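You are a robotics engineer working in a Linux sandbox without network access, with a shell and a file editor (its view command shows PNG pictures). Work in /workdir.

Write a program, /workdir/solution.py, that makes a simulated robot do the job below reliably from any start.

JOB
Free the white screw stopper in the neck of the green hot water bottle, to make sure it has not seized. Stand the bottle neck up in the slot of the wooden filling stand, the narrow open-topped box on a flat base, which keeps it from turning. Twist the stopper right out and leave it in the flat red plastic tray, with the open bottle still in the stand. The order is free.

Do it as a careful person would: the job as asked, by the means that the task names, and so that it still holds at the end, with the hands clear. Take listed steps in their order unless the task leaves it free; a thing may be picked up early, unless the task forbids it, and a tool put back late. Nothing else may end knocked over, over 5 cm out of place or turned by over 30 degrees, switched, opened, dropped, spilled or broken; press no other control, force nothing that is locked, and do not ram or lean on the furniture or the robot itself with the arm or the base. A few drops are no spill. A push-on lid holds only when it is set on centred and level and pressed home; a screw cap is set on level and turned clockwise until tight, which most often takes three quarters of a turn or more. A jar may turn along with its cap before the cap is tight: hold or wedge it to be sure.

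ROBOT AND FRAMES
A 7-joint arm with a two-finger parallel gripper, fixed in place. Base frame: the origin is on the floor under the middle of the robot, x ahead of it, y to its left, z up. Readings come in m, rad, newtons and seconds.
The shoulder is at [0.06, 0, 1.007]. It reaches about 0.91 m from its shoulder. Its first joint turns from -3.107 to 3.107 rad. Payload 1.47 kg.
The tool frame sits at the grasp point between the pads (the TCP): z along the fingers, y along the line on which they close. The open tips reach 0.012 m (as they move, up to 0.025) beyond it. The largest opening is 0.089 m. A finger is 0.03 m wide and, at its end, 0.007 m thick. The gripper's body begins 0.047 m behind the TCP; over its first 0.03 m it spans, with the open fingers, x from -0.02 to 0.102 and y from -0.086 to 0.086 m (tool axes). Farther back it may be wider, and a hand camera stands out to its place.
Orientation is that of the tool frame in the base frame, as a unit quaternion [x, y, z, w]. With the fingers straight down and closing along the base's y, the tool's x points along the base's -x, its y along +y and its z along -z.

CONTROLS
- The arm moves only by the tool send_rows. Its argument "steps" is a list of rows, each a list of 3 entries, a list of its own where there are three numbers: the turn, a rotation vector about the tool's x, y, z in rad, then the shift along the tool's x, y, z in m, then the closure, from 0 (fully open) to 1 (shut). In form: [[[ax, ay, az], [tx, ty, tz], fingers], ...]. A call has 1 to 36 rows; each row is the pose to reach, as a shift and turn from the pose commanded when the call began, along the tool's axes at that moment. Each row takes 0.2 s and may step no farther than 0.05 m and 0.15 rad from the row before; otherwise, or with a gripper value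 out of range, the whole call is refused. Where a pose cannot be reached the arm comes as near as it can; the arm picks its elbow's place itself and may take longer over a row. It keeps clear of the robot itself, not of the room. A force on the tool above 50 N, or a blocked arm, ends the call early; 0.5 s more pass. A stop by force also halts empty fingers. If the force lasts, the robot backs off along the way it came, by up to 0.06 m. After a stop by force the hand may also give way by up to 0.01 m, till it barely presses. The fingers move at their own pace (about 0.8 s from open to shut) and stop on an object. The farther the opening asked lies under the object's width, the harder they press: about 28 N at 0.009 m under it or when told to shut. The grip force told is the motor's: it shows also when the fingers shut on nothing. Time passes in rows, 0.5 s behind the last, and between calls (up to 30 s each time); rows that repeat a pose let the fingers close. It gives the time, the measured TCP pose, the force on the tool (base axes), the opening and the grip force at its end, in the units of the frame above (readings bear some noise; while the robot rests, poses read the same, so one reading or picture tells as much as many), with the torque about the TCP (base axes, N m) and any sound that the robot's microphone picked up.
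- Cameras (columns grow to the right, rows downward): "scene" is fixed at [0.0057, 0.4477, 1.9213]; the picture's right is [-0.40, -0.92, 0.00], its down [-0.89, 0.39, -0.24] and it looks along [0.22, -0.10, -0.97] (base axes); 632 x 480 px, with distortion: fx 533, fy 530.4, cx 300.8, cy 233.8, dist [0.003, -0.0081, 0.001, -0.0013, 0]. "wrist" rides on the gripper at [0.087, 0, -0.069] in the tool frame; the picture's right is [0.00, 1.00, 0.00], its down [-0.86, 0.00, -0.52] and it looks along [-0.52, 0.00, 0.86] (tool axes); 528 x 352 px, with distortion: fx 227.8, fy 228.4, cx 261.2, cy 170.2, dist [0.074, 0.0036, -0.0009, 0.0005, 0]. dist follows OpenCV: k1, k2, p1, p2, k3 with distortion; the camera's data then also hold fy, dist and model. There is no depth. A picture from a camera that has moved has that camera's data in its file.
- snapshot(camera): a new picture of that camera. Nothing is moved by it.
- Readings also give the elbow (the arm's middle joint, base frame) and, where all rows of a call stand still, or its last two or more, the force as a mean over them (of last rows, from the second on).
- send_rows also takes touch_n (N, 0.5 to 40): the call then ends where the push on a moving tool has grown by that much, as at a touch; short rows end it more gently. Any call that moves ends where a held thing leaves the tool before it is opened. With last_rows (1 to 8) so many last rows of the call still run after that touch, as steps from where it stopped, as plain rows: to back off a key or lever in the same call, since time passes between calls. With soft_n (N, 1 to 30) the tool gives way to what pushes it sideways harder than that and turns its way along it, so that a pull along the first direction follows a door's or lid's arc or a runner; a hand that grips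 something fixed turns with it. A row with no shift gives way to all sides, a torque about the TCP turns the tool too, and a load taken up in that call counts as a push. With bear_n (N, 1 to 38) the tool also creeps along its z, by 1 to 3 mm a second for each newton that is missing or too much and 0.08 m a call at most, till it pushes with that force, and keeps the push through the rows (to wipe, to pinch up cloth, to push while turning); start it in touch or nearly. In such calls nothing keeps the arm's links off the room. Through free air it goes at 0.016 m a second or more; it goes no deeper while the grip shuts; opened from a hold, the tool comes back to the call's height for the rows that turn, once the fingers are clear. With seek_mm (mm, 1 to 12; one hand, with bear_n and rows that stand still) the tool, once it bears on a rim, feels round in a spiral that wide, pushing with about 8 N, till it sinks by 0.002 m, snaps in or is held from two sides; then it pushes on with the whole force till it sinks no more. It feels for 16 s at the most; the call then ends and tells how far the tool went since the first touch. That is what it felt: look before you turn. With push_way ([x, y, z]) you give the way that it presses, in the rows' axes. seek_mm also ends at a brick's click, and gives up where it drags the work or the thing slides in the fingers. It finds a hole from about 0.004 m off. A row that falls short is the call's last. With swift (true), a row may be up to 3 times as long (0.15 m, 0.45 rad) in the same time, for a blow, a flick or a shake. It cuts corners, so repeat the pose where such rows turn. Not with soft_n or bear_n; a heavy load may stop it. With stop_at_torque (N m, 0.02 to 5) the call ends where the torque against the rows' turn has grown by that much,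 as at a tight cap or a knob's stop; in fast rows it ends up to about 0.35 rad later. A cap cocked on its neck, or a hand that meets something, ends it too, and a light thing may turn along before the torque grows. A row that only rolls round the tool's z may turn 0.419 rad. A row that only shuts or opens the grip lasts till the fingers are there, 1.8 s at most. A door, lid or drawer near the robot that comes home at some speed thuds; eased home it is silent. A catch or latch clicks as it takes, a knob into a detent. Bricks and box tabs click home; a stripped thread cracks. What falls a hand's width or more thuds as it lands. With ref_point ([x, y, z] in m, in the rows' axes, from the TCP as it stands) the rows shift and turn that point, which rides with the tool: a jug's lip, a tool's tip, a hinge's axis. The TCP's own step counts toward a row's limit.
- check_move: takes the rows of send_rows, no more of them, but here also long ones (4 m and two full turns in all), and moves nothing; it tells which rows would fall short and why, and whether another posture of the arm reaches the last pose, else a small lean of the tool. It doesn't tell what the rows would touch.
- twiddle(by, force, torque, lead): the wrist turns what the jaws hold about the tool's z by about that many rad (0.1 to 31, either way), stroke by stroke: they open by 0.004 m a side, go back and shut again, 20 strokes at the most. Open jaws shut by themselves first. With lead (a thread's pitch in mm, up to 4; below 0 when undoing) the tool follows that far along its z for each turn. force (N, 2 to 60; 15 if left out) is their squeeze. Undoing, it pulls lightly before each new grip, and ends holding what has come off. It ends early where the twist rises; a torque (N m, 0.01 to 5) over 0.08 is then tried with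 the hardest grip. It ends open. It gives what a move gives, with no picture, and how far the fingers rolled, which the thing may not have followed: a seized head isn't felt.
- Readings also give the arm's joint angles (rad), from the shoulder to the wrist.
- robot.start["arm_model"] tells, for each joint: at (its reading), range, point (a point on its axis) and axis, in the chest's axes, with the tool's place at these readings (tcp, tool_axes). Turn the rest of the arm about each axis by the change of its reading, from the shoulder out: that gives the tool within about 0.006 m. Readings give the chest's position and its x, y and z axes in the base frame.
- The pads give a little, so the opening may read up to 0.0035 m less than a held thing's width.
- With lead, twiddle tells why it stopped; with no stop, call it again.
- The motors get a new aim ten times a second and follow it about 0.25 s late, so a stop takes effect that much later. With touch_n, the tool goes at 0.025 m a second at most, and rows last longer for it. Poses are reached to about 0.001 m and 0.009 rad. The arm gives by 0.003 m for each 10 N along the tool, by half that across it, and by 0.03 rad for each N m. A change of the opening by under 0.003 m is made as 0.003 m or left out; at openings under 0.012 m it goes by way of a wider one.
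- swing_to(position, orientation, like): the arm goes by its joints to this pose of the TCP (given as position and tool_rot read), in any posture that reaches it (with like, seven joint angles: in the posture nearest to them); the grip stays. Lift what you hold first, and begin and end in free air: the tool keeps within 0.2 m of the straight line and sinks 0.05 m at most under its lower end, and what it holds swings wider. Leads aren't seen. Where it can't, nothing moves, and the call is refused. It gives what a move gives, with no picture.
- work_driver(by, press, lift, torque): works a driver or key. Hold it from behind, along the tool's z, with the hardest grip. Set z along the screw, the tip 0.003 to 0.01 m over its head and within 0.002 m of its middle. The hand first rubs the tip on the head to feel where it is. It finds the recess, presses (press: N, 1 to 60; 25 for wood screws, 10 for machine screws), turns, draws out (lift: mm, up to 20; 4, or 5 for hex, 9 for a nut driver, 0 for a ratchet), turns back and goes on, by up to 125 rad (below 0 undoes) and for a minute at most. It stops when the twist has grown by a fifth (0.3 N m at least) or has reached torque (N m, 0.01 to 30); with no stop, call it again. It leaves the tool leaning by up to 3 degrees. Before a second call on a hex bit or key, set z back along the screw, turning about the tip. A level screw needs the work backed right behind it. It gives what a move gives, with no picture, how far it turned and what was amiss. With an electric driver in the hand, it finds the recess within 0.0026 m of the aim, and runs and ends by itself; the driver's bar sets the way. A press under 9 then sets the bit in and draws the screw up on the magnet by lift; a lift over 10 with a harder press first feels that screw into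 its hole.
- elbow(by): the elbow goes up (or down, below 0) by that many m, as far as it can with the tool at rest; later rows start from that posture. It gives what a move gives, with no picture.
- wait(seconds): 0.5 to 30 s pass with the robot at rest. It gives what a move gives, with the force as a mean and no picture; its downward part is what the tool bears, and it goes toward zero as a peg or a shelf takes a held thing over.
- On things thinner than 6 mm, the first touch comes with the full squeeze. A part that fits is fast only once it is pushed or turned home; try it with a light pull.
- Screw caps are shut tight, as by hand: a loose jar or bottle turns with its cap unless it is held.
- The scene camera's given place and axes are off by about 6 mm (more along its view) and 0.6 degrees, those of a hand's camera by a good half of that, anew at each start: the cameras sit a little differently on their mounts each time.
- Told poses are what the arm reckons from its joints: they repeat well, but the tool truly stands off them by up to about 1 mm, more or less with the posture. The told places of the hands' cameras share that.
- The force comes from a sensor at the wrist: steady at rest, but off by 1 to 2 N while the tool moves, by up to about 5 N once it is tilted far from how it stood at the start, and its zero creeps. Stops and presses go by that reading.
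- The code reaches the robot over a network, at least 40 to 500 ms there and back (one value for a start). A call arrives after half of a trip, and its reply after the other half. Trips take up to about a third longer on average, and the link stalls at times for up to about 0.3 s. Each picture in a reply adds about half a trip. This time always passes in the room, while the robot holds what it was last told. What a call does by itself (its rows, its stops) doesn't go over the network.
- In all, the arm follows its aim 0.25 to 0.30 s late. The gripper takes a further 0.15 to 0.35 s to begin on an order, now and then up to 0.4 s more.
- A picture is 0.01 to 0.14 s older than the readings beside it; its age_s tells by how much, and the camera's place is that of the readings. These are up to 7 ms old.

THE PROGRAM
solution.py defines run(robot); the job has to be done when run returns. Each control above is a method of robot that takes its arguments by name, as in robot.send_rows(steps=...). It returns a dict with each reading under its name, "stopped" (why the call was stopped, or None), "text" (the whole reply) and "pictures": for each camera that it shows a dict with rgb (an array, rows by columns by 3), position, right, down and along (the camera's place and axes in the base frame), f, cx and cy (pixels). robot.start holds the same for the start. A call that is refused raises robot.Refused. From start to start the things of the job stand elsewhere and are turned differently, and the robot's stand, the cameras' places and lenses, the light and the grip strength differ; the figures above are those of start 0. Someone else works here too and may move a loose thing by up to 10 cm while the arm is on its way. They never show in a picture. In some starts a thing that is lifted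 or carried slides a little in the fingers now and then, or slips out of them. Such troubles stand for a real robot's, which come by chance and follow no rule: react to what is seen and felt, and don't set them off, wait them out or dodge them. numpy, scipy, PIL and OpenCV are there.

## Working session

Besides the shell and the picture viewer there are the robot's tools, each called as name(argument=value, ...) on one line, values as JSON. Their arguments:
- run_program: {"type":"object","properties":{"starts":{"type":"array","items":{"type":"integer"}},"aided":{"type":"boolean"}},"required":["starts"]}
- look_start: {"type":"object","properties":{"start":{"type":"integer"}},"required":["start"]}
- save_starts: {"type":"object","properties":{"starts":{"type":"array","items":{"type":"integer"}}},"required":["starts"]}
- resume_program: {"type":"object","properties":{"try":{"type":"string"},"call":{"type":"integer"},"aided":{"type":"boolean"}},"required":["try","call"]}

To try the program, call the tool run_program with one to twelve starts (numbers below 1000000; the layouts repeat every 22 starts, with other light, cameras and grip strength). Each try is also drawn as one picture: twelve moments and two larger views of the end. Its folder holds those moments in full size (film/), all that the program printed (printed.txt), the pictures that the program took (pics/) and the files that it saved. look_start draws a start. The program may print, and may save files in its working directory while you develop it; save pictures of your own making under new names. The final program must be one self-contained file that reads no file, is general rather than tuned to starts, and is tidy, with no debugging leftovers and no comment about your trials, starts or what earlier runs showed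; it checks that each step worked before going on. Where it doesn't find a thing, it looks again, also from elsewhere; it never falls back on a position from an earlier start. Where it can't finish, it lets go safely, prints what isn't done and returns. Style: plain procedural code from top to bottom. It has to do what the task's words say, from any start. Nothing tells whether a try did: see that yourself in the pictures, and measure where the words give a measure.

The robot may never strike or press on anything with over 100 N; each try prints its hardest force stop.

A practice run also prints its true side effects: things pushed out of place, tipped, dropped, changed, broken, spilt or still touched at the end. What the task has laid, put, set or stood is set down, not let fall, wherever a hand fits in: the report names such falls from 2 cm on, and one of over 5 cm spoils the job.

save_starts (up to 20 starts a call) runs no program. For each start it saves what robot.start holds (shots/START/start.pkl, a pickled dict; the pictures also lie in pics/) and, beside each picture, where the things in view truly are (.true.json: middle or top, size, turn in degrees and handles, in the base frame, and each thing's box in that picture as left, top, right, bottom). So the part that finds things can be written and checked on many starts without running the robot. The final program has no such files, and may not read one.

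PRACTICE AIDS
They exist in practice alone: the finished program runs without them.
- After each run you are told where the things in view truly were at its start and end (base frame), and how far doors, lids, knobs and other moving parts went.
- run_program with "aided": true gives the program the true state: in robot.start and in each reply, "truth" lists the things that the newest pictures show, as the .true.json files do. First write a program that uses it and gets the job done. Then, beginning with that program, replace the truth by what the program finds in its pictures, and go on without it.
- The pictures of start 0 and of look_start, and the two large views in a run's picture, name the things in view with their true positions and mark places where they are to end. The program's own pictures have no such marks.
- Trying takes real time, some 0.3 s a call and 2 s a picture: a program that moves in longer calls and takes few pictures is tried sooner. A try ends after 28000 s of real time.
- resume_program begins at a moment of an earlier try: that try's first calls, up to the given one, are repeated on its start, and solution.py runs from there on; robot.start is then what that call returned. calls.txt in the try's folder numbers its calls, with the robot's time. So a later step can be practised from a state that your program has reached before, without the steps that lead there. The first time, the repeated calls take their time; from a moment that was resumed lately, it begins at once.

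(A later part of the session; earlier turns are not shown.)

run_program(starts=[3,16,12,13,14,15], aided=true)

```text
start 3: the program ran to its end; ended at 16 s after 6 calls; force stops 0; side effects: none; picture: runs/008_start3/film.png
truly, at the start (base frame, m): hot water bottle middle [0.127, 0.559, 0.878], turned 168.0 degrees; filling stand slot top [0.368, 0.439, 0.738], turned -45.0 degrees; hot water bottle stopper middle [0.127, 0.559, 1.011], turned 168.0 degrees; finished plaques tray middle [0.573, 0.282, 0.73], turned -45.0 degrees
truly, at the end (base frame, m): hot water bottle middle [0.127, 0.559, 0.878], turned 168.0 degrees; filling stand slot top [0.368, 0.439, 0.738], turned -45.0 degrees; hot water bottle stopper middle [0.127, 0.559, 1.011], turned 168.0 degrees; finished plaques tray middle [0.573, 0.282, 0.73], turned -45.0 degrees; filling stand middle [0.368, 0.439, 0.794], turned -45.0 degrees; stacking ring middle [0.474, 0.573, 0.729], turned -45.0 degrees; stacking ring middle [0.565, 0.481, 0.729], turned -45.0 degrees
 STAND, rough[0], 0.12, views)
  File "solution.py", line 479, in measure
    share, pose = fit(arm["eye"], thing, pictures, pose, STANDING, guesses=poses)
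                  ~~~^^^^^^^^^^^^^^^^^^^^^^^^^^^^^^^^^^^^^^^^^^^^^^^^^^^^^^^^^^^^
TypeError: fit() got an unexpected keyword argument 'guesses'

start 16: the program ran to its end; ended at 15 s after 6 calls; force stops 0; side effects: none; picture: runs/008_start16/film.png
truly, at the start (base frame, m): hot water bottle middle [0.05, 0.656, 0.878], turned -55.0 degrees; filling stand slot top [0.332, 0.474, 0.738], turned -45.0 degrees; hot water bottle stopper middle [0.05, 0.656, 1.011], turned -55.0 degrees; finished plaques tray middle [0.538, 0.318, 0.73], turned -45.0 degrees
truly, at the end (base frame, m): hot water bottle middle [0.05, 0.656, 0.878], turned -55.0 degrees; filling stand slot top [0.332, 0.474, 0.738], turned -45.0 degrees; hot water bottle stopper middle [0.05, 0.656, 1.011], turned -55.0 degrees; finished plaques tray middle [0.538, 0.318, 0.73], turned -45.0 degrees; filling stand middle [0.332, 0.474, 0.794], turned -45.0 degrees; stacking ring middle [0.438, 0.608, 0.729], turned -45.0 degrees; stacking ring middle [0.53, 0.516, 0.729], turned -45.0 degrees
 STAND, rough[0], 0.12, views)
  File "solution.py", line 479, in measure
    share, pose = fit(arm["eye"], thing, pictures, pose, STANDING, guesses=poses)
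                  ~~~^^^^^^^^^^^^^^^^^^^^^^^^^^^^^^^^^^^^^^^^^^^^^^^^^^^^^^^^^^^^
TypeError: fit() got an unexpected keyword argument 'guesses'

start 12: the program ran to its end; ended at 15 s after 6 calls; force stops 0; side effects: none; picture: runs/008_start12/film.png
truly, at the start (base frame, m): hot water bottle middle [0.075, 0.548, 0.878], turned 127.0 degrees; filling stand slot top [0.368, 0.368, 0.738], turned -45.0 degrees; hot water bottle stopper middle [0.075, 0.548, 1.011], turned 127.0 degrees; finished plaques tray middle [0.574, 0.212, 0.73], turned -45.0 degrees
truly, at the end (base frame, m): hot water bottle middle [0.075, 0.548, 0.878], turned 127.0 degrees; filling stand slot top [0.368, 0.368, 0.738], turned -45.0 degrees; hot water bottle stopper middle [0.075, 0.548, 1.011], turned 127.0 degrees; finished plaques tray middle [0.574, 0.212, 0.73], turned -45.0 degrees; filling stand middle [0.368, 0.368, 0.794], turned -45.0 degrees; stacking ring middle [0.474, 0.502, 0.729], turned -45.0 degrees; stacking ring middle [0.566, 0.41, 0.729], turned -45.0 degrees
 STAND, rough[0], 0.12, views)
  File "solution.py", line 479, in measure
    share, pose = fit(arm["eye"], thing, pictures, pose, STANDING, guesses=poses)
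                  ~~~^^^^^^^^^^^^^^^^^^^^^^^^^^^^^^^^^^^^^^^^^^^^^^^^^^^^^^^^^^^^
TypeError: fit() got an unexpected keyword argument 'guesses'

start 13: the program ran to its end; ended at 15 s after 6 calls; force stops 0; side effects: none; picture: runs/008_start13/film.png
truly, at the start (base frame, m): hot water bottle middle [0.047, 0.535, 0.878], turned -38.0 degrees; filling stand slot top [0.332, 0.403, 0.738], turned -45.0 degrees; hot water bottle stopper middle [0.047, 0.535, 1.011], turned -38.0 degrees; finished plaques tray middle [0.538, 0.247, 0.73], turned -45.0 degrees; filling stand middle [0.332, 0.403, 0.794], turned -45.0 degrees
truly, at the end (base frame, m): hot water bottle middle [0.047, 0.535, 0.878], turned -38.0 degrees; filling stand slot top [0.332, 0.403, 0.738], turned -45.0 degrees; hot water bottle stopper middle [0.047, 0.535, 1.011], turned -38.0 degrees; finished plaques tray middle [0.538, 0.247, 0.73], turned -45.0 degrees; filling stand middle [0.332, 0.403, 0.794], turned -45.0 degrees; stacking ring middle [0.438, 0.538, 0.729], turned -45.0 degrees; stacking ring middle [0.53, 0.446, 0.729], turned -45.0 degrees
 STAND, rough[0], 0.12, views)
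  File "solution.py", line 479, in measure
    share, pose = fit(arm["eye"], thing, pictures, pose, STANDING, guesses=poses)
                  ~~~^^^^^^^^^^^^^^^^^^^^^^^^^^^^^^^^^^^^^^^^^^^^^^^^^^^^^^^^^^^^
TypeError: fit() got an unexpected keyword argument 'guesses'

start 14: the program ran to its end; ended at 14 s after 6 calls; force stops 0; side effects: none; picture: runs/008_start14/film.png
truly, at the start (base frame, m): hot water bottle middle [0.12, 0.491, 0.878], turned -70.0 degrees; filling stand slot top [0.368, 0.368, 0.738], turned -45.0 degrees; hot water bottle stopper middle [0.12, 0.491, 1.011], turned -70.0 degrees; finished plaques tray middle [0.574, 0.211, 0.73], turned -45.0 degrees
truly, at the end (base frame, m): hot water bottle middle [0.12, 0.491, 0.878], turned -70.0 degrees; filling stand slot top [0.368, 0.368, 0.738], turned -45.0 degrees; hot water bottle stopper middle [0.12, 0.491, 1.011], turned -70.0 degrees; finished plaques tray middle [0.574, 0.211, 0.73], turned -45.0 degrees; filling stand middle [0.368, 0.368, 0.794], turned -45.0 degrees; stacking ring middle [0.474, 0.502, 0.729], turned -45.0 degrees; stacking ring middle [0.566, 0.41, 0.729], turned -45.0 degrees
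 STAND, rough[0], 0.12, views)
  File "solution.py", line 479, in measure
    share, pose = fit(arm["eye"], thing, pictures, pose, STANDING, guesses=poses)
                  ~~~^^^^^^^^^^^^^^^^^^^^^^^^^^^^^^^^^^^^^^^^^^^^^^^^^^^^^^^^^^^^
TypeError: fit() got an unexpected keyword argument 'guesses'

start 15: the program ran to its end; ended at 14 s after 6 calls; force stops 0; side effects: none; picture: runs/008_start15/film.png
truly, at the start (base frame, m): hot water bottle middle [0.126, 0.501, 0.878], turned 104.0 degrees; hot water bottle stopper middle [0.126, 0.501, 1.011], turned 104.0 degrees; finished plaques tray middle [0.609, 0.176, 0.73], turned -45.0 degrees
truly, at the end (base frame, m): hot water bottle middle [0.126, 0.501, 0.878], turned 104.0 degrees; filling stand slot top [0.403, 0.333, 0.738], turned -45.0 degrees; hot water bottle stopper middle [0.126, 0.501, 1.011], turned 104.0 degrees; finished plaques tray middle [0.609, 0.176, 0.73], turned -45.0 degrees; filling stand middle [0.403, 0.333, 0.794], turned -45.0 degrees; stacking ring middle [0.509, 0.467, 0.729], turned -45.0 degrees
 STAND, rough[0], 0.12, views)
  File "solution.py", line 479, in measure
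    share, pose = fit(arm["eye"], thing, pictures, pose, STANDING, guesses=poses)
                  ~~~^^^^^^^^^^^^^^^^^^^^^^^^^^^^^^^^^^^^^^^^^^^^^^^^^^^^^^^^^^^^
TypeError: fit() got an unexpected keyword argument 'guesses'
```

```bash
cd /workdir && cat dev/p1_vision.py
```

```text
"""Stand the hot water bottle in the filling stand, unscrew its stopper and set that in the red tray.

Things are found by fitting their outlines to the hand camera's pictures. A pose is a pair
(position, rotation matrix) in the base frame. A thing's origin is the middle of its top outline,
and its x axis runs along its long side.
"""
import cv2
import numpy as np
from scipy.ndimage import gaussian_filter1d, map_coordinates
from scipy.spatial.transform import Rotation

UP = np.array([0.0, 0.0, 1.0])

# The workplace (m, N).
TABLE_Z = 0.72
BOTTLE_HEIGHT = 0.316
STAND_HEIGHT = 0.148
SLOT_DEPTH = 0.130
TRAY_HEIGHT = 0.02
STOPPER_HEIGHT = 0.058
TAB_OVER_RIM = 0.0035
THREAD_LEAD = 0.004
BOTTLE_WEIGHT = 3.0

# The robot (m, rad).
SHOULDER = np.array([0.06, 0.0, 1.007])
HAND_LENGTH = 0.247
WRIST_OFFSET = 0.076
ARM_SPAN = 0.632
FULL_OPENING = 0.0887
CAMERA_PLACE = np.array([0.087, 0.0, -0.069])
CAMERA_AXES = np.array([[0.0, -0.8555, -0.5178], [1.0, 0.0, 0.0], [0.0, -0.5178, 0.8555]])
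CAMERA_DOUBT = np.array([0.003] * 3 + [0.005] * 3)

# How things are handled (m, rad, N).
CLEAR_Z = TABLE_Z + BOTTLE_HEIGHT + 0.1
NECK_TILT = 0.8
NECK_DEPTH = 0.034
CARRY_Z = TABLE_Z + STAND_HEIGHT + BOTTLE_HEIGHT - NECK_DEPTH + 0.025
CARRY = dict(step=0.025, swing=0.11)
TAB_OPENING = 0.017
TAB_GRIP = 0.008
TOUCH = 3.5

# How far a fit may shift (m) and turn (rad) a thing, along and about the base's axes.
STANDING = np.array([0.05, 0.05, 1e-4, 1e-4, 1e-4, 0.5])
UPRIGHT = np.array([0.05, 0.05, 0.02, 1e-4, 1e-4, 0.5])
LOOSE = np.array([0.05, 0.05, 0.05, 0.3, 0.3, 0.5])


# ---------------------------------------------------------------- geometry

def turn(vector):
    return Rotation.from_rotvec(vector).as_matrix()


def turn_vector(matrix):
    return Rotation.from_matrix(matrix).as_rotvec()


def wrap(angle, period=2 * np.pi):
    return (angle + period / 2) % period - period / 2


def unit(vectors):
    return vectors / np.maximum(np.linalg.norm(vectors, axis=-1, keepdims=True), 1e-12)


def level(yaw):
    return np.array([np.cos(yaw), np.sin(yaw), 0.0])


def yaw_of(axes):
    return np.arctan2(axes[1, 0], axes[0, 0])


def bearing(point):
    return np.arctan2(point[1] - SHOULDER[1], point[0] - SHOULDER[0])


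def placed(points, pose):
    return np.asarray(points) @ pose[1].T + pose[0]


def gap(a, b):
    """Level distance between two points."""
    return float(np.hypot(a[0] - b[0], a[1] - b[1]))


# ---------------------------------------------------------------- what the things look like
# An outline has a row for each edge point: its place, and the normal from bright to dark.

def oval(a, b, z, side, count):
    t = (np.arange(count) + 0.5) * 2 * np.pi / count
    normals = unit(np.c_[b * np.cos(t), a * np.sin(t), 0 * t])
    return np.c_[a * np.cos(t), b * np.sin(t), 0 * t + z, side * normals]


def oblong(a, b, z, side, along, across):
    rows = []
    for sign in (-1, 1):
        rows += [[u * a, sign * b, z, 0, sign * side, 0] for u in np.linspace(-0.8, 0.8, along)]
        rows += [[sign * a, u * b, z, sign * side, 0, 0] for u in np.linspace(-0.5, 0.5, across)]
    return np.array(rows)


def is_green(r, g, b):
    return (g > 1.05 * r) & (b > 0.85 * r) & (g > 0.9 * b)


def is_wood(r, g, b):
    return (r > 0.97 * g) & (r > 1.12 * b) & (g > 0.55 * r)


def is_red(r, g, b):
    return (r > 1.35 * g) & (b > 0.85 * g) & (r > 1.2 * b)


def is_pale(r, g, b):
    return np.minimum(np.minimum(r, g), b) > 0.7 * np.maximum(np.maximum(r, g), b)


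RIM = np.vstack([oval(0.0372, 0.0288, 0, 1, 48), oval(0.0338, 0.0261, 0, -1, 48)])
TAB = oblong(0.0139, 0.003, TAB_OVER_RIM, 1, 10, 3)
DISC = np.array([row for row in oval(0.0151, 0.0151, -0.0382, 1, 32) if abs(row[4]) > 0.45])
WALLS = np.vstack([oblong(0.112, 0.033, 0, 1, 24, 8), oblong(0.102, 0.023, 0, -1, 24, 8)])
LIP = oblong(0.09, 0.06, 0, 1, 20, 16)

# top is searched for and edges is fitted, both in the RGB mix tone. The colour has to show at
# patch and not at around. least is the lowest search score that counts as a find.
MOUTH = dict(top=RIM, edges=RIM, tone=(0, 0, 1), least=0.3,
             colour=is_green, patch=oval(0.031, 0.024, 0, 1, 24))
BOTTLE = dict(MOUTH, top=np.vstack([RIM, TAB]), edges=np.vstack([RIM, TAB, DISC]))
STOPPER = dict(top=TAB, edges=TAB, tone=(1, 0, 0), least=0.3,
               colour=is_pale, patch=oblong(0.01, 0.001, 0, 1, 5, 1))
STAND = dict(top=WALLS, edges=WALLS, tone=(0.3, 0.4, 0.3), least=0.45,
             colour=is_wood, patch=oblong(0.107, 0.028, 0, 1, 9, 3))
TRAY = dict(top=LIP, edges=LIP, tone=(1, -1.5, 0.5), least=0.45,
            colour=is_red, patch=oblong(0.078, 0.048, 0, 1, 9, 5), around=oblong(0.108, 0.078, 0, 1, 9, 5))


# ---------------------------------------------------------------- seeing

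def project(points, picture, mount):
    """Pixels of base-frame points. mount is the hand camera's shift and turn off its told place."""
    axes = np.c_[picture["right"], picture["down"], picture["along"]]
    local = ((points - picture["position"]) @ axes - mount[:3]) @ turn(mount[3:])
    depth = np.maximum(local[..., 2], 1e-3)
    x, y = np.clip(local[..., 0] / depth, -3, 3), np.clip(local[..., 1] / depth, -3, 3)
    k1, k2, p1, p2, k3 = picture["dist"]
    r2 = x * x + y * y
    gain = 1 + r2 * (k1 + r2 * (k2 + r2 * k3))
    u = x * gain + 2 * p1 * x * y + p2 * (r2 + 2 * x * x)
    v = y * gain + p1 * (r2 + 2 * y * y) + 2 * p2 * x * y
    return np.stack([picture["f"] * u + picture["cx"], picture["fy"] * v + picture["cy"]], axis=-1)


def tool_pose(picture):
    """Where the tool was when the hand camera took this picture."""
    axes = np.c_[picture["right"], picture["down"], picture["along"]] @ CAMERA_AXES.T
    return picture["position"] - axes @ CAMERA_PLACE, turn(turn_vector(axes))


def hide(picture, points, mount):
    """Marks what lies behind the hull of these points as not to be seen."""
    hull = cv2.convexHull(np.round(project(points, picture, mount)).astype(np.int32))
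    cv2.fillConvexPoly(picture["clear"], hull, 0)


def hide_fingers(picture, opening, mount):
    for side in (-1, 1):
        corners = [[x, side * (opening / 2 + y), z] for x in (-0.018, 0.018)
                   for y, z in ((-0.003, 0.026), (0.011, 0.026), (-0.003, -0.06), (0.04, -0.06))]
        hide(picture, placed(corners, tool_pose(picture)), mount)


def plan_view(picture, mount, centre, half, cell):
    """The picture laid onto the level square around centre, and where that shows anything."""
    ticks = np.arange(-round(half / cell), round(half / cell) + 1) * cell
    x, y = np.meshgrid(ticks, ticks)
    pixels = project(np.dstack([x, y, 0 * x]) + centre, picture, mount).astype(np.float32)
    rgb = cv2.remap(picture["rgb"].astype(np.float32), pixels, None, cv2.INTER_LINEAR,
                    borderMode=cv2.BORDER_REPLICATE)
    return rgb, cv2.remap(picture["clear"], pixels, None, cv2.INTER_NEAREST) > 0


def stamp(points, values, cell, radius):
    """A square template that holds the values at the points."""
    template = np.zeros((2 * radius + 1, 2 * radius + 1, values.shape[1]), np.float32)
    spots = points[:, :2] / cell + radius
    for corner in ((0, 0), (0, 1), (1, 0), (1, 1)):
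        index = np.floor(spots).astype(int) + corner
        share = np.prod(1 - np.abs(spots - index), axis=1)
        np.add.at(template, (index[:, 1], index[:, 0]), values * share[:, None] / len(points))
    return template


def search(picture, mount, thing, centre, half, cell, yaws=np.radians(np.arange(0, 180, 4))):
    """The best match for a level thing at centre's height and within half of it: (score, pose)."""
    radius = int(np.linalg.norm(thing.get("around", thing["top"])[:, :2], axis=1).max() / cell) + 2
    rgb, shown = plan_view(picture, mount, centre, half + radius * cell, cell)
    tone = cv2.GaussianBlur(rgb @ np.float32(thing["tone"]), (0, 0), 0.8)
    fall = -np.dstack(np.gradient(tone)[::-1]) * shown[..., None]
    fall = np.float32(fall / (np.linalg.norm(fall, axis=2, keepdims=True) + 3))
    coloured = np.float32(thing["colour"](*np.moveaxis(rgb, 2, 0)) | ~shown)
    best = (-np.inf, None)
    for yaw in yaws:
        axes = turn(UP * yaw)
        edges = stamp(thing["top"][:, :3] @ axes.T, (thing["top"][:, 3:] @ axes.T)[:, :2], cell, radius)
        patch = stamp(thing["patch"][:, :3] @ axes.T, np.ones((1, 1)), cell, radius)
        if "around" in thing:
            patch -= 2 * stamp(thing["around"][:, :3] @ axes.T, np.ones((1, 1)), cell, radius)
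        scores = cv2.matchTemplate(fall, edges, cv2.TM_CCORR)
        scores *= np.maximum(cv2.matchTemplate(coloured, patch, cv2.TM_CCORR), 0)
        _, score, _, spot = cv2.minMaxLoc(scores)
        if score > best[0]:
            best = (score, (centre + np.r_[(np.array(spot) - len(scores) // 2) * cell, 0], axes))
    return best


def trace(picture, mount, thing, pose, reach):
    """Edges within reach pixels of the outline: (outline points, pixels, normals, count in view)."""
    points, normals = thing["edges"][:, :3], thing["edges"][:, 3:]
    pixels = project(placed(points, pose), picture, mount)
    along = project(placed(points + 1e-4 * np.cross(UP, normals), pose), picture, mount) - pixels
    outward = project(placed(points + 1e-4 * normals, pose), picture, mount) - pixels
    across = unit(along[:, ::-1] * [-1, 1])
    across *= np.sign(np.sum(across * outward, axis=1))[:, None]
    steps = np.arange(-reach - 2, reach + 2.01, 0.25)
    samples = np.moveaxis(pixels[:, None] + across[:, None] * steps[:, None], 2, 0)[::-1]
    tone = map_coordinates(picture["rgb"] @ np.array(thing["tone"], float), samples, mode="nearest")
    in_view = map_coordinates(picture["clear"], samples, order=0).all(axis=1)
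    fall = -4 * gaussian_filter1d(tone, 2, order=1, axis=1)
    peak = np.argmax(fall[:, 8:-8], axis=1) + 8
    before, at, after = (fall[np.arange(len(peak)), peak + k] for k in (-1, 0, 1))
    found = in_view & (at > before) & (at > after) & (at > 3)
    shift = steps[peak] + 0.125 * (before - after) / np.minimum(before - 2 * at + after, -1e-9)
    return points[found], (pixels + across * shift[:, None])[found], across[found], in_view.sum()


def adjusted(pose, change):
    return pose[0] + change[:3], turn(change[3:6]) @ pose[1]


def misfit(unknowns, pose, pictures, traces):
    """Pixel errors. The unknowns: change of pose, camera mount, and a small shift for each picture."""
    errors = []
    for k, (picture, (points, pixels, across, _)) in enumerate(zip(pictures, traces)):
        points = placed(points, adjusted(pose, unknowns)) + unknowns[12 + 3 * k:15 + 3 * k]
        errors.append(np.sum((project(points, picture, unknowns[6:12]) - pixels) * across, axis=1))
    return np.concatenate(errors)


def fit(eye, thing, pictures, pose, freedom, reach=3, guesses=None):
    """Fits the pose to the pictures, which may each have their own guess: (share that fits, pose).

    Several pictures that agree also tell how the camera sits on the hand; eye keeps that.
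    """
    guesses = guesses or [pose]
    start = np.r_[np.zeros(6), eye["mount"], np.zeros(3 * len(pictures))]
    prior = np.diag(np.r_[freedom, np.ones(6), np.full(3 * len(pictures), 4e-4)] ** -2.0)
    prior[6:12, 6:12] = eye["certainty"]
    count = len(start) if len(pictures) > 1 else 6
    unknowns = start.copy()
    for width in (reach, reach, 2, 1.5):
        traces = [trace(picture, unknowns[6:12], thing, guess, width) for picture, guess in zip(pictures, guesses)]
        if min(len(found[0]) for found in traces) < 8:
            return 0.0, pose
        for _ in range(5):
            errors = misfit(unknowns, pose, pictures, traces)
            slopes = np.array([misfit(unknowns + nudge, pose, pictures, traces) - errors
                               for nudge in 1e-6 * np.eye(len(start))[:count]]) / 1e-6
            weights = 1 / (max(0.4, 1.5 * np.median(np.abs(errors))) ** 2 + errors ** 2)
            stiffness = (slopes * weights) @ slopes.T + prior[:count, :count]
            unknowns[:count] -= np.linalg.solve(
                stiffness, slopes @ (weights * errors) + (prior @ (unknowns - start))[:count])
        guesses = [adjusted(pose, unknowns)] * len(pictures)
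    in_view = sum(max(found[3], 0.6 * len(thing["edges"])) for found in traces)
    share = np.sum(np.abs(misfit(unknowns, pose, pictures, traces)) < 1) / in_view
    if len(pictures) > 1:
        if (unknowns - start) @ prior @ (unknowns - start) > 45:
            return 0.0, pose
        if share > 0.6:
            eye.update(mount=unknowns[6:12], certainty=np.linalg.inv(np.linalg.inv(stiffness)[6:12, 6:12]))
    return share, guesses[-1]
```

```bash
cd /workdir && cat dev/p2_motion.py dev/p3_task.py
```

```text
def sight(eye, picture, thing, centre, half, freedom=STANDING):
    """The thing's pose, if the picture shows it at centre's height and within half of it."""
    if picture["camera"] == "scene":
        eye = dict(eye, mount=np.zeros(6))
    pixel = (picture["position"][2] - centre[2]) / picture["f"]
    score, guess = search(picture, eye["mount"], thing, centre, half, max(pixel, half / 250))
    if score < thing["least"]:
        return None
    share, pose = fit(eye, thing, [picture], guess, freedom)
    return pose if share > 0.6 else None


def look(arm, camera="wrist", past_fingers=False):
    picture = dict(arm["robot"].snapshot(camera=camera)["pictures"][camera], camera=camera)
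    picture["clear"] = np.ones(picture["rgb"].shape[:2], np.uint8)
    if camera == "wrist":
        picture["clear"][-20:] = 0
        if not past_fingers:
            hide_fingers(picture, arm["reply"]["width"], arm["eye"]["mount"])
    return picture


# ---------------------------------------------------------------- moving

def hand(heading, tilt):
    """Tool axes: fingers tilted from straight down toward the heading, the camera on that side."""
    return np.c_[level(heading), np.cross(level(heading), UP), -UP] @ turn([0, tilt, 0])


def heading_of(axes):
    return np.arctan2(axes[0, 1], -axes[1, 1])


def measured(reply):
    return np.array(reply["position"]), Rotation.from_quat(reply["tool_rot"]).as_matrix()


def in_reach(position, axes):
    wrist = (position - SHOULDER) @ axes - [0, 0, HAND_LENGTH]
    return np.hypot(wrist[2], np.hypot(*wrist[:2]) - WRIST_OFFSET) <= ARM_SPAN


def drawn_in(position, axes):
    """The pose, moved level toward the shoulder as far as it takes to be in reach."""
    while not in_reach(position, axes) and gap(position, SHOULDER) > 0.3:
        position = position - 0.001 * level(bearing(position))
    return position, axes


def send(arm, poses, **options):
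    """Runs through the poses. False if the arm was stopped or fell short."""
    for first in range(0, len(poses), 36):
        origin, frame = arm["aim"]
        part = poses[first:first + 36]
        rows = [[turn_vector(frame.T @ axes).round(6).tolist(), ((position - origin) @ frame).round(6).tolist(),
                 arm["closure"]] for position, axes in part]
        arm["reply"] = arm["robot"].send_rows(steps=rows, **options)
        position, axes = arm["aim"] = measured(arm["reply"])
        lag = np.r_[position - part[-1][0], turn_vector(axes @ part[-1][1].T)]
        if arm["reply"]["stopped"] or np.linalg.norm(lag[:3]) > 0.005 or np.linalg.norm(lag[3:]) > 0.05:
            return False
        # Rows count from the commanded pose, which is tracked here and eased toward the readings.
        arm["aim"] = adjusted(part[-1], 0.3 * lag)
    return True


def glide(arm, position, axes=None, spin=0.0, step=0.035, swing=0.13, rest=0, **options):
    """A straight move, in steps up to step and swing, that turns by spin about the vertical on its way."""
    origin, frame = arm["aim"]
    lean = np.zeros(3) if axes is None else turn_vector(frame.T @ turn(-spin * UP) @ axes)
    length = max(np.linalg.norm(position - origin) / step, (np.linalg.norm(lean) + abs(spin)) / swing)
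    count = int(np.ceil(length)) + 2
    speeds = np.minimum(np.minimum(np.arange(1, count + 1), np.arange(count, 0, -1)), 3)
    shares = np.r_[np.cumsum(speeds) / speeds.sum(), np.ones(rest)]
    poses = [drawn_in(origin + (position - origin) * s, turn(spin * s * UP) @ frame @ turn(lean * s)) for s in shares]
    return send(arm, poses, **options)


def rise(arm, height, **options):
    return glide(arm, arm["aim"][0] + height * UP, **options)


def travel(arm, position, heading, tilt, **options):
    """Glides to a pose, turning the way that keeps the last joint off its ends."""
    origin, frame = arm["aim"]
    roll = arm["reply"]["joint angles"][6]
    wound = wrap(heading_of(frame) - bearing(origin) + roll) - roll
    spin = wrap(heading - bearing(position)) - wound + wrap(bearing(position) - bearing(origin))
    return glide(arm, position, hand(heading, tilt), spin, **options)


def chain(model, joints):
    """The tool's pose at these joint angles, and its Jacobian."""
    origin, frame = SHOULDER * UP, np.eye(3)
    points, axes = [], []
    for point, axis, angle in zip(np.array(model["point"]), unit(np.array(model["axis"])), joints - model["at"]):
        points.append(origin + frame @ point)
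        axes.append(frame @ axis)
        frame = frame @ turn(axis * angle)
        origin = points[-1] - frame @ point
    tip = origin + frame @ model["tcp"]
    return tip, frame @ np.transpose(model["tool_axes"]), np.c_[np.cross(axes, tip - points), axes].T


def posture(model, position, axes):
    """Joint angles for a tool pose, with the elbow straight up."""
    joints = np.array([bearing(position), 0, 0, 1.6, 0, 1.3, -wrap(heading_of(axes) - bearing(position))])
    for _ in range(60):
        tip, frame, slopes = chain(model, joints)
        error = np.r_[position - tip, turn_vector(axes @ frame.T), -0.02 * joints[2]]
        slopes = np.vstack([slopes, 0.02 * np.eye(7)[2]])
        step = np.linalg.solve(slopes.T @ slopes + 2e-4 * np.eye(7), slopes.T @ error)
        joints = np.clip(joints + step / max(1, np.abs(step).max() / 0.25), *np.transpose(model["range"]))
    return joints


def swing_over(arm, position, heading, tilt):
    """Goes through free air to a pose and ends with the elbow up, which straight moves let drift."""
    position, axes = drawn_in(position, hand(heading, tilt))
    joints = posture(arm["robot"].start["arm_model"], position, axes)
    try:
        arm["reply"] = arm["robot"].swing_to(position=position.tolist(), like=joints.tolist(),
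                                             orientation=Rotation.from_matrix(axes).as_quat().tolist())
    except arm["robot"].Refused:
        return travel(arm, position, heading, tilt, rest=1)
    arm["aim"] = measured(arm["reply"])
    return not arm["reply"]["stopped"]


def hover(arm, position, heading, tilt):
    """Takes the empty hand to a place to look from, by a way above the bottle."""
    if arm["aim"][0][2] < CLEAR_Z - 0.005:
        rise(arm, CLEAR_Z - arm["aim"][0][2])
    require(arm["aim"][0][2] > CLEAR_Z - 0.03, "the hand could not rise")
    require(swing_over(arm, position, heading, tilt), "the arm could not get to a place to look from")


def fingers(arm, opening):
    """Sets the opening and gives the width that the fingers came to."""
    arm["closure"] = float(np.clip(1 - opening / FULL_OPENING, 0, 1))
    send(arm, [arm["aim"]] * 3)
    return arm["reply"]["width"]


def upward_force(arm):
    arm["reply"] = arm["robot"].wait(seconds=0.6)
    return arm["reply"].get("mean force", arm["reply"]["ft_force"])[2]


def holds(arm):
    return arm["closure"] == 1 and arm["reply"]["width"] > 0.003


def require(condition, trouble):
    if not condition:
        raise RuntimeError(trouble)


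# ---------------------------------------------------------------- finding things

def places(arm, thing, height, last=None):
    """Yields places where the thing may be: where it was last seen, then what wider views show."""
    if last is not None:
        yield last
    for swing in (None, 0.0, -0.6, 0.6, -1.2):
        if swing is not None:
            toward = arm["workplace"] + swing
            hover(arm, SHOULDER + 0.36 * level(toward) + 0.26 * UP, toward, 0.7)
        for camera in ("scene",) if swing is None else ("wrist", "scene"):
            picture = look(arm, camera)
            centre = aim_point(picture, TABLE_Z + height)
            half = min(0.65, 1.3 * (picture["position"][2] - centre[2]))
            pose = sight(arm["eye"], picture, thing, centre, half)
            if pose is not None:
                yield pose


def aim_point(picture, z):
    return picture["position"] + picture["along"] * (z - picture["position"][2]) / picture["along"][2]


def measure(arm, thing, centre, half, views):
    """Calibrates the hand camera on several views of a standing thing: its pose in the last one."""
    pictures, poses = [], []
    for view in views:
        hover(arm, *view)
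        pictures.append(look(arm))
        poses.append(sight(arm["eye"], pictures[-1], thing, centre, half, UPRIGHT))
        if poses[-1] is None:
            return None
    pose = (np.r_[poses[-1][0][:2], centre[2]], poses[-1][1])
    share, pose = fit(arm["eye"], thing, pictures, pose, STANDING, guesses=poses)
    return fit(arm["eye"], thing, pictures[-1:], pose, STANDING)[1] if share > 0.6 else None


def slot_heading(stand):
    """The direction of the slot, taken toward the robot's left."""
    left = bearing(stand[0]) + np.pi / 2
    return left + wrap(yaw_of(stand[1]) - left, np.pi)


def find_stand(arm, last=None):
    for rough in places(arm, STAND, STAND_HEIGHT, last):
        above, along = np.r_[rough[0][:2], CLEAR_Z], slot_heading(rough)
        views = [(above - 0.04 * level(along), along - np.pi, 0.3), (above - 0.04 * level(along), along, NECK_TILT)]
        stand = measure(arm, STAND, rough[0], 0.12, views)
        if stand is not None:
            return stand
    raise RuntimeError("the filling stand was not found")


# ---------------------------------------------------------------- the bottle into the stand

def neck_heading(bottle):
    """The heading from which to take the neck: across its narrow side if that is in reach."""
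    for quarter in (0, np.pi / 2):
        heading = bearing(bottle[0]) + wrap(yaw_of(bottle[1]) + quarter - bearing(bottle[0]), np.pi)
        if in_reach(bottle[0] + 0.04 * UP, hand(heading, NECK_TILT)):
            return heading
    raise RuntimeError("the bottle stands out of reach")


def neck_grip(bottle, heading, above=0.0):
    """(position, heading, tilt) for the grip on the neck, squared to the bottle near this heading."""
    heading += wrap(yaw_of(bottle[1]) - heading, np.pi / 2)
    return bottle[0] + (above - NECK_DEPTH) * UP - 0.002 * level(heading), heading, NECK_TILT


def take_neck(arm, bottle):
    """Closes on the neck of the bottle that stands at or near this pose: its pose then, or None."""
    for _ in range(5):
        heading = neck_heading(bottle)
        hover(arm, np.r_[bottle[0][:2], CLEAR_Z] - 0.03 * level(heading), heading, NECK_TILT)
        bottle = sight(arm["eye"], look(arm), BOTTLE, bottle[0], 0.13)
        if bottle is None:
            return None
        if not travel(arm, *neck_grip(bottle, heading, 0.075)):
            continue
        below = sight(arm["eye"], look(arm), BOTTLE, bottle[0], 0.006, UPRIGHT)
        if below is None or not travel(arm, *neck_grip(below, heading), step=0.01, rest=1, touch_n=TOUCH):
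            continue
        between = sight(arm["eye"], look(arm, past_fingers=True), BOTTLE, below[0], 0.012, UPRIGHT)
        if between is not None and travel(arm, *neck_grip(between, heading)):
            if 0.04 < fingers(arm, 0) < 0.08:
                return between
            fingers(arm, FULL_OPENING)
    return None


def held_bottle(arm, in_hand):
    """Looks at the held bottle, given how it last sat: its pose in the tool's frame and in the base's."""
    picture = look(arm, past_fingers=True)
    tool = tool_pose(picture)
    centre, axes = placed(in_hand[0], tool), tool[1] @ in_hand[1]
    share, pose = fit(arm["eye"], BOTTLE, [picture], (centre, axes), LOOSE, 5)
    if share < 0.9:
        yaws = yaw_of(axes) + np.radians(np.arange(-12, 13, 4))
        guesses = [search(picture, arm["eye"]["mount"], BOTTLE, centre + z * UP, 0.025, 0.0007, yaws)
                   for z in np.arange(-0.016, 0.013, 0.004)]
        fits = [fit(arm["eye"], BOTTLE, [picture], guess, LOOSE, 8)
                for _, guess in sorted(guesses, key=lambda found: -found[0])[:2]]
        share, pose = max(fits + [(share, pose)], key=lambda found: found[0])
    return (relative(pose, tool), pose) if share > 0.6 else (None, None)


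def relative(pose, frame):
    return (pose[0] - frame[0]) @ frame[1], frame[1].T @ pose[1]


def upright_over(arm, in_hand, stand, foot):
    """The tool pose that holds the bottle upright, its foot at this place in the stand's frame."""
    yaw = yaw_of(arm["aim"][1] @ in_hand[1])
    axes = turn(UP * (yaw + wrap(yaw_of(stand[1]) - yaw, np.pi))) @ in_hand[1].T
    return placed(foot, stand) + BOTTLE_HEIGHT * UP - axes @ in_hand[0], axes


def recheck_stand(arm, in_hand, stand):
    """Looks past the held bottle, from beside the stand, to see whether that has been moved."""
    for distance in (0.27, 0.36, -0.27):
        beside = np.r_[stand[0][:2], CARRY_Z] + distance * level(slot_heading(stand))
        if not travel(arm, beside, slot_heading(stand) - np.pi / 2, NECK_TILT, rest=1, **CARRY) or not holds(arm):
            break
        picture = look(arm)
        hide(picture, placed(placed(1.05 * RIM[:, :3], in_hand), tool_pose(picture)), arm["eye"]["mount"])
        seen = sight(arm["eye"], picture, STAND, stand[0], 0.12)
        if seen is not None:
            moved = gap(seen[0], stand[0]) > 0.005 or abs(wrap(yaw_of(seen[1]) - yaw_of(stand[1]), np.pi)) > 0.03
            return seen if moved else stand
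    return stand


def lower_into_slot(arm, in_hand, stand):
    """Brings the held bottle down to the slot's floor. False if it was lost or won't go in."""
    twist = heading_of(arm["aim"][1]) - yaw_of(arm["aim"][1] @ in_hand[1])
    easiest = bearing(stand[0]) + 0.8
    heading = easiest + wrap(yaw_of(stand[1]) + twist - easiest, np.pi)
    travel(arm, np.r_[stand[0][:2], CARRY_Z], heading, NECK_TILT, rest=1, **CARRY)
    for offset in ((0, 0), (0, 0), (0, 0.004), (0, -0.004), (0.006, 0), (-0.006, 0)):
        touched = False
        for look_count in range(10):
            in_hand, bottle = held_bottle(arm, in_hand) if holds(arm) else (None, None)
            if bottle is None:
                return False
            mouth, axes = relative(bottle, stand)
            foot = mouth - BOTTLE_HEIGHT * axes[:, 2]
            astray = gap(foot, offset) > 0.001 * (1 + look_count / 2) or gap(mouth, foot) > 0.006
            if touched and foot[2] < 0.008 - SLOT_DEPTH:
                return True
            if touched and foot[2] > -0.02:
                break
            if touched or astray:
                height = foot[2] + 0.003 if touched else 0.012
                glide(arm, *upright_over(arm, in_hand, stand, [*offset, height]), rest=1, touch_n=2 * TOUCH, **CARRY)
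            if touched or not astray:
                rise(arm, -SLOT_DEPTH - 0.008 - foot[2], step=0.01, touch_n=TOUCH)
                touched = True
        rise(arm, CARRY_Z - arm["aim"][0][2], **CARRY)
    return False


def bottle_in_slot(arm, stand):
    """The pose of the bottle's mouth, seen from above the stand, if the bottle is in the slot."""
    centre = stand[0] + (BOTTLE_HEIGHT - SLOT_DEPTH) * UP
    mouth = sight(arm["eye"], look(arm), MOUTH, centre, 0.03, UPRIGHT)
    return mouth if mouth is not None and gap(mouth[0], centre) < 0.022 and abs(mouth[0][2] - centre[2]) < 0.008 else None


def stand_bottle(arm, stand):
    """Stands the bottle in the slot and lets go of it. Gives the stand's pose."""
    for _ in range(4):
        bottle = next(filter(None, (take_neck(arm, rough) for rough in places(arm, BOTTLE, BOTTLE_HEIGHT))), None)
        require(bottle, "no standing bottle was found")
        in_hand = relative(bottle, arm["aim"])
        rise(arm, CARRY_Z - arm["aim"][0][2], **CARRY)
        for _ in range(2):
            if not holds(arm):
                break
            stand = recheck_stand(arm, in_hand, stand)
            if holds(arm) and lower_into_slot(arm, in_hand, stand):
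                fingers(arm, FULL_OPENING)
                rise(arm, 0.09, step=0.02, rest=3)
                if bottle_in_slot(arm, stand):
                    return stand
        require(not holds(arm), "the bottle would not go into the slot")
        fingers(arm, FULL_OPENING)
    raise RuntimeError("the bottle could not be brought into the slot")


# ---------------------------------------------------------------- the stopper out

def see_tab(arm, picture, mouth):
    """The pose of the stopper in the mouth; its origin is level with the rim when it is screwed home."""
    found = [search(picture, arm["eye"]["mount"], STOPPER, mouth[0] + (TAB_OVER_RIM + z) * UP, 0.0015, 0.0005)
             for z in (0, 0.002, 0.004, 0.006)]
    score, (top, axes) = max(found, key=lambda match: match[0])
    if score < STOPPER["least"]:
        return None
    guess = (np.r_[mouth[0][:2], top[2] - TAB_OVER_RIM], axes)
    share, pose = fit(arm["eye"], STOPPER, [picture], guess, np.array([4e-4, 4e-4, 0.003, 1e-4, 1e-4, 0.5]))
    return pose if share > 0.5 else None


def wound_heading(tab):
    """The heading along the tab that leaves the wrist the longest anticlockwise stroke."""
    middle = bearing(tab[0]) - 1.2
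    return middle + wrap(yaw_of(tab[1]) - middle, np.pi)


def unscrew(arm, stand):
    """Turns the stopper out, stroke by stroke, and lifts it clear of the bottle."""
    centre = stand[0] + (BOTTLE_HEIGHT - SLOT_DEPTH) * UP
    above = np.r_[centre[:2], CLEAR_Z]
    heading = wound_heading(stand)
    measure(arm, MOUTH, centre, 0.03, [(above, heading + np.pi, 0.0), (above, heading, 0.0)])
    for _ in range(12):
        hover(arm, above, heading, 0.0)
        fingers(arm, TAB_OPENING)
        picture = look(arm)
        mouth = sight(arm["eye"], picture, MOUTH, centre, 0.03)
        tab = mouth and see_tab(arm, picture, mouth)
        require(tab, "the stopper was not seen in the bottle's neck")
        heading = wound_heading(tab)
        grip = tab[0] + TAB_GRIP * UP
        travel(arm, grip + 0.03 * UP, heading, 0.0)
        glide(arm, grip, step=0.01, touch_n=TOUCH)
        unloaded = upward_force(arm)
        if arm["aim"][0][2] < grip[2] + 0.009 and 0.003 < fingers(arm, 0) < 0.012:
            stroke = arm["reply"]["joint angles"][6] + 2.5
            rise(arm, THREAD_LEAD * stroke / (2 * np.pi), spin=stroke, swing=0.145, stop_at_torque=1.5)
            rise(arm, 0.006, step=0.004)
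            if holds(arm) and upward_force(arm) > unloaded - BOTTLE_WEIGHT / 2:
                rise(arm, 0.065, step=0.01)
                if holds(arm):
                    return
            else:
                rise(arm, -0.006, step=0.004, touch_n=2 * TOUCH)
        fingers(arm, TAB_OPENING)
        rise(arm, above[2] - arm["aim"][0][2], step=0.02)
    raise RuntimeError("the stopper did not come out")


# ---------------------------------------------------------------- the stopper into the tray

def find_tray(arm, last=None):
    for rough in places(arm, TRAY, TRAY_HEIGHT, last):
        return rough
    raise RuntimeError("the red tray was not found")


def set_in_tray(arm, stand, tray):
    away = np.arctan2(*(tray[0] - stand[0])[1::-1])
    travel(arm, np.r_[tray[0][:2], arm["aim"][0][2] - 0.03], away, 0.0, rest=1)
    for height in (0.2, 0.09):
        tray = sight(arm["eye"], look(arm), TRAY, tray[0], 0.13) or tray
        require(glide(arm, np.r_[tray[0][:2], TABLE_Z + height], rest=1), "no way")
    rise(arm, -0.05, step=0.004, touch_n=TOUCH)
    fingers(arm, 0.035)
    rise(arm, 0.15, step=0.02)
    look(arm)


def run(robot):
    arm = dict(robot=robot, reply=robot.start, aim=measured(robot.start), closure=0.0,
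               workplace=bearing(aim_point(robot.start["pictures"]["scene"], TABLE_Z)),
               eye=dict(mount=np.zeros(6), certainty=np.diag(CAMERA_DOUBT ** -2.0)))
    tray = find_tray(arm)
    stand = find_stand(arm)
    stand = stand_bottle(arm, stand)
    unscrew(arm, stand)
    set_in_tray(arm, stand, tray)
```

```bash
cd /workdir && cat dev/footer.py dev/mk.sh dev/v.sh dev/ed.py dev/mont.py; ls runs
```

```text
# ---- dev logging
import pickle as _pk, sys as _sys, traceback as _tb
np.set_printoptions(precision=1,suppress=True,linewidth=200)
_n=[0]
def _log(*a):
    with open('log.txt','a') as f: print(*a,file=f)
def _who():
    f=_sys._getframe(2);names=[]
    while f:
        n=f.f_code.co_name
        if n=='run': break
        if n not in('send','glide','look','w','<genexpr>','<listcomp>'): names.append(n)
        f=f.f_back
    return '<'.join(names[:2])
def _tr(r):
    k={'hot water bottle':'B','hot water bottle stopper':'S','filling stand':'St','finished plaques tray':'T'}
    return ' '.join(f"{k[t['name']]}{[int(round(x*1000)) for x in t['centre']]}y{t['yaw']:.0f}t{t['tilt']}".replace(', ',',') for t in r.get('truth',[]) if t['name'] in k)
class _R:
    def __init__(s,r): s.r=r;s.start=r.start;s.Refused=r.Refused
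    def __getattr__(s,n):
        def w(**k):
            r=getattr(s.r,n)(**k);_n[0]+=1
            if n=='snapshot':
                _pk.dump(r,open('%03d.pkl'%_n[0],'wb'));_log(_n[0],'snap',k['camera'],_who(),_tr(r))
            elif 'position' in r:
                snd=[l for l in r['text'].split('\n') if 'sound' in l or 'reach' in l or 'heard' in l]
                _log(_n[0],_who(),'t',r['t'],np.array(r['position'])*1000,'F',np.array(r.get('mean force',r['ft_force'])),'w',r['width'],'j3,7',r['joint angles'][2],r['joint angles'][6],(r['stopped'] or '')[:50],snd or '',_tr(r))
            return r
        return w
_fit,_search,_run=fit,search,run
def _nm(t): return [k for k,v in globals().items() if v is t][0]
def fit(eye,thing,pics,*a):
    q,p=_fit(eye,thing,pics,*a)
    _log('    fit',_nm(thing),len(pics),'%.2f'%q,p[0]*1000,'yaw %.1f'%np.degrees(yaw_of(p[1])),'lean',np.degrees(p[1][:2,2]).round(2).tolist(),eye['mount']*1000 if len(pics)>1 else '');return q,p
def search(pic,m,thing,*a):
    q,p=_search(pic,m,thing,*a);_log('    search',_nm(thing),'%.2f'%q,p[0]*1000,'yaw %.0f'%np.degrees(yaw_of(p[1])));return q,p
def run(robot):
    try: _run(_R(robot))
    except Exception: _log(_tb.format_exc());print(_tb.format_exc()[-300:])
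cd /workdir; cat dev/p1_vision.py dev/p2_motion.py dev/p3_task.py "$@" > solution.py; python3 -m py_compile solution.py
sed -E 's/ (T|St)\[[^ ]*//g; s/lean \[-?0.0, -?0.0\]//; s/  +/ /g; s/\[ /[/g; s/the force on the tool changed b/touch/' $1/log.txt | grep -v "search STOPPER" | cut -c1-${2:-170}
import re
V,M,T='/workdir/dev/p1_vision.py','/workdir/dev/p2_motion.py','/workdir/dev/p3_task.py'
def sub(f,a,b):
    s=open(f).read();assert a in s,a;open(f,'w').write(s.replace(a,b))
def fn(f,name,new):
    s=open(f).read();m=re.search(r'^def %s\(.*?(?=^\n\n|\Z)'%name,s,re.S|re.M);assert m,name
    open(f,'w').write(s[:m.start()]+new.lstrip('\n')+s[m.end():])
import sys,pickle,cv2,numpy as np
d=sys.argv[1];cols=int(sys.argv[2]);sc=float(sys.argv[3]);ims=[]
for n in sys.argv[4:]:
    if n.endswith('.png'): im=cv2.imread(f'{d}/{n}')
    else:
        r=pickle.load(open(f'{d}/{n}.pkl','rb')); im=list(r['pictures'].values())[0]['rgb'][...,::-1].copy()
    im=cv2.resize(im,(int(528*sc),int(352*sc)),interpolation=cv2.INTER_CUBIC)
    cv2.putText(im,n,(5,20),0,0.6,(0,255,255),2);ims.append(im)
while len(ims)%cols: ims.append(ims[0]*0)
cv2.imwrite('/tmp/m.png',np.vstack([np.hstack(ims[i:i+cols]) for i in range(0,len(ims),cols)]))
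002_start0
003_start3
004_start0
005_start1
005_start10
005_start11
005_start16
005_start2
005_start3
005_start4
005_start5
005_start6
005_start7
005_start8
005_start9
006_start16
006_start3
006_start4
007_start16
007_start3
007_start4
008_start12
008_start13
008_start14
008_start15
008_start16
008_start3
```

```bash
cd /workdir && sed -i 's/^def fit(eye,thing,pics,\*a):/def fit(eye,thing,pics,*a,**k):/; s/q,p=_fit(eye,thing,pics,\*a)/q,p=_fit(eye,thing,pics,*a,**k)/' dev/footer.py && sh dev/mk.sh dev/footer.py
```

```text
(no output)
```

run_program(starts=[3], aided=true)

```text
start 3: the program ran to its end; ended at 147 s after 65 calls; force stops 0; side effects: none; picture: runs/009_start3/film.png
truly, at the start (base frame, m): hot water bottle middle [0.127, 0.559, 0.878], turned 168.0 degrees; filling stand slot top [0.368, 0.439, 0.738], turned -45.0 degrees; hot water bottle stopper middle [0.127, 0.559, 1.011], turned 168.0 degrees; finished plaques tray middle [0.573, 0.282, 0.73], turned -45.0 degrees
truly, at the end (base frame, m): hot water bottle middle [0.364, 0.438, 0.896], turned 137.0 degrees; hot water bottle stopper middle [0.574, 0.28, 0.753], turned -37.0 degrees; finished plaques tray middle [0.574, 0.282, 0.73], turned -45.0 degrees; letter block middle [0.617, 0.16, 0.74], turned -26.0 degrees; pop-up box lid middle [0.799, 0.403, 0.845], turned to 0.2 degrees (shut 0.0, open 100.0); stacking ring middle [0.565, 0.481, 0.729], turned -45.0 degrees; pop-up box middle [0.799, 0.403, 0.785], turned -60.0 degrees; filling stand middle [0.368, 0.439, 0.794], turned -45.0 degrees; pop-up box crank middle [0.864, 0.338, 0.795], turned to 0.5 degrees (shut 0.0, open 360.0); stacking ring middle [0.474, 0.573, 0.729], turned -45.0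 degrees
truly, parts that move: pop-up box lid turns from 0 (shut) to 100 (open) degrees: 0.2 at the start, 0.2 to 0.2 on the way, 0.2 at the end; pop-up box crank turns from 0 (shut) to 360 (open) degrees: 0.5 at the start, 0.5 to 0.5 on the way, 0.5 at the end
```

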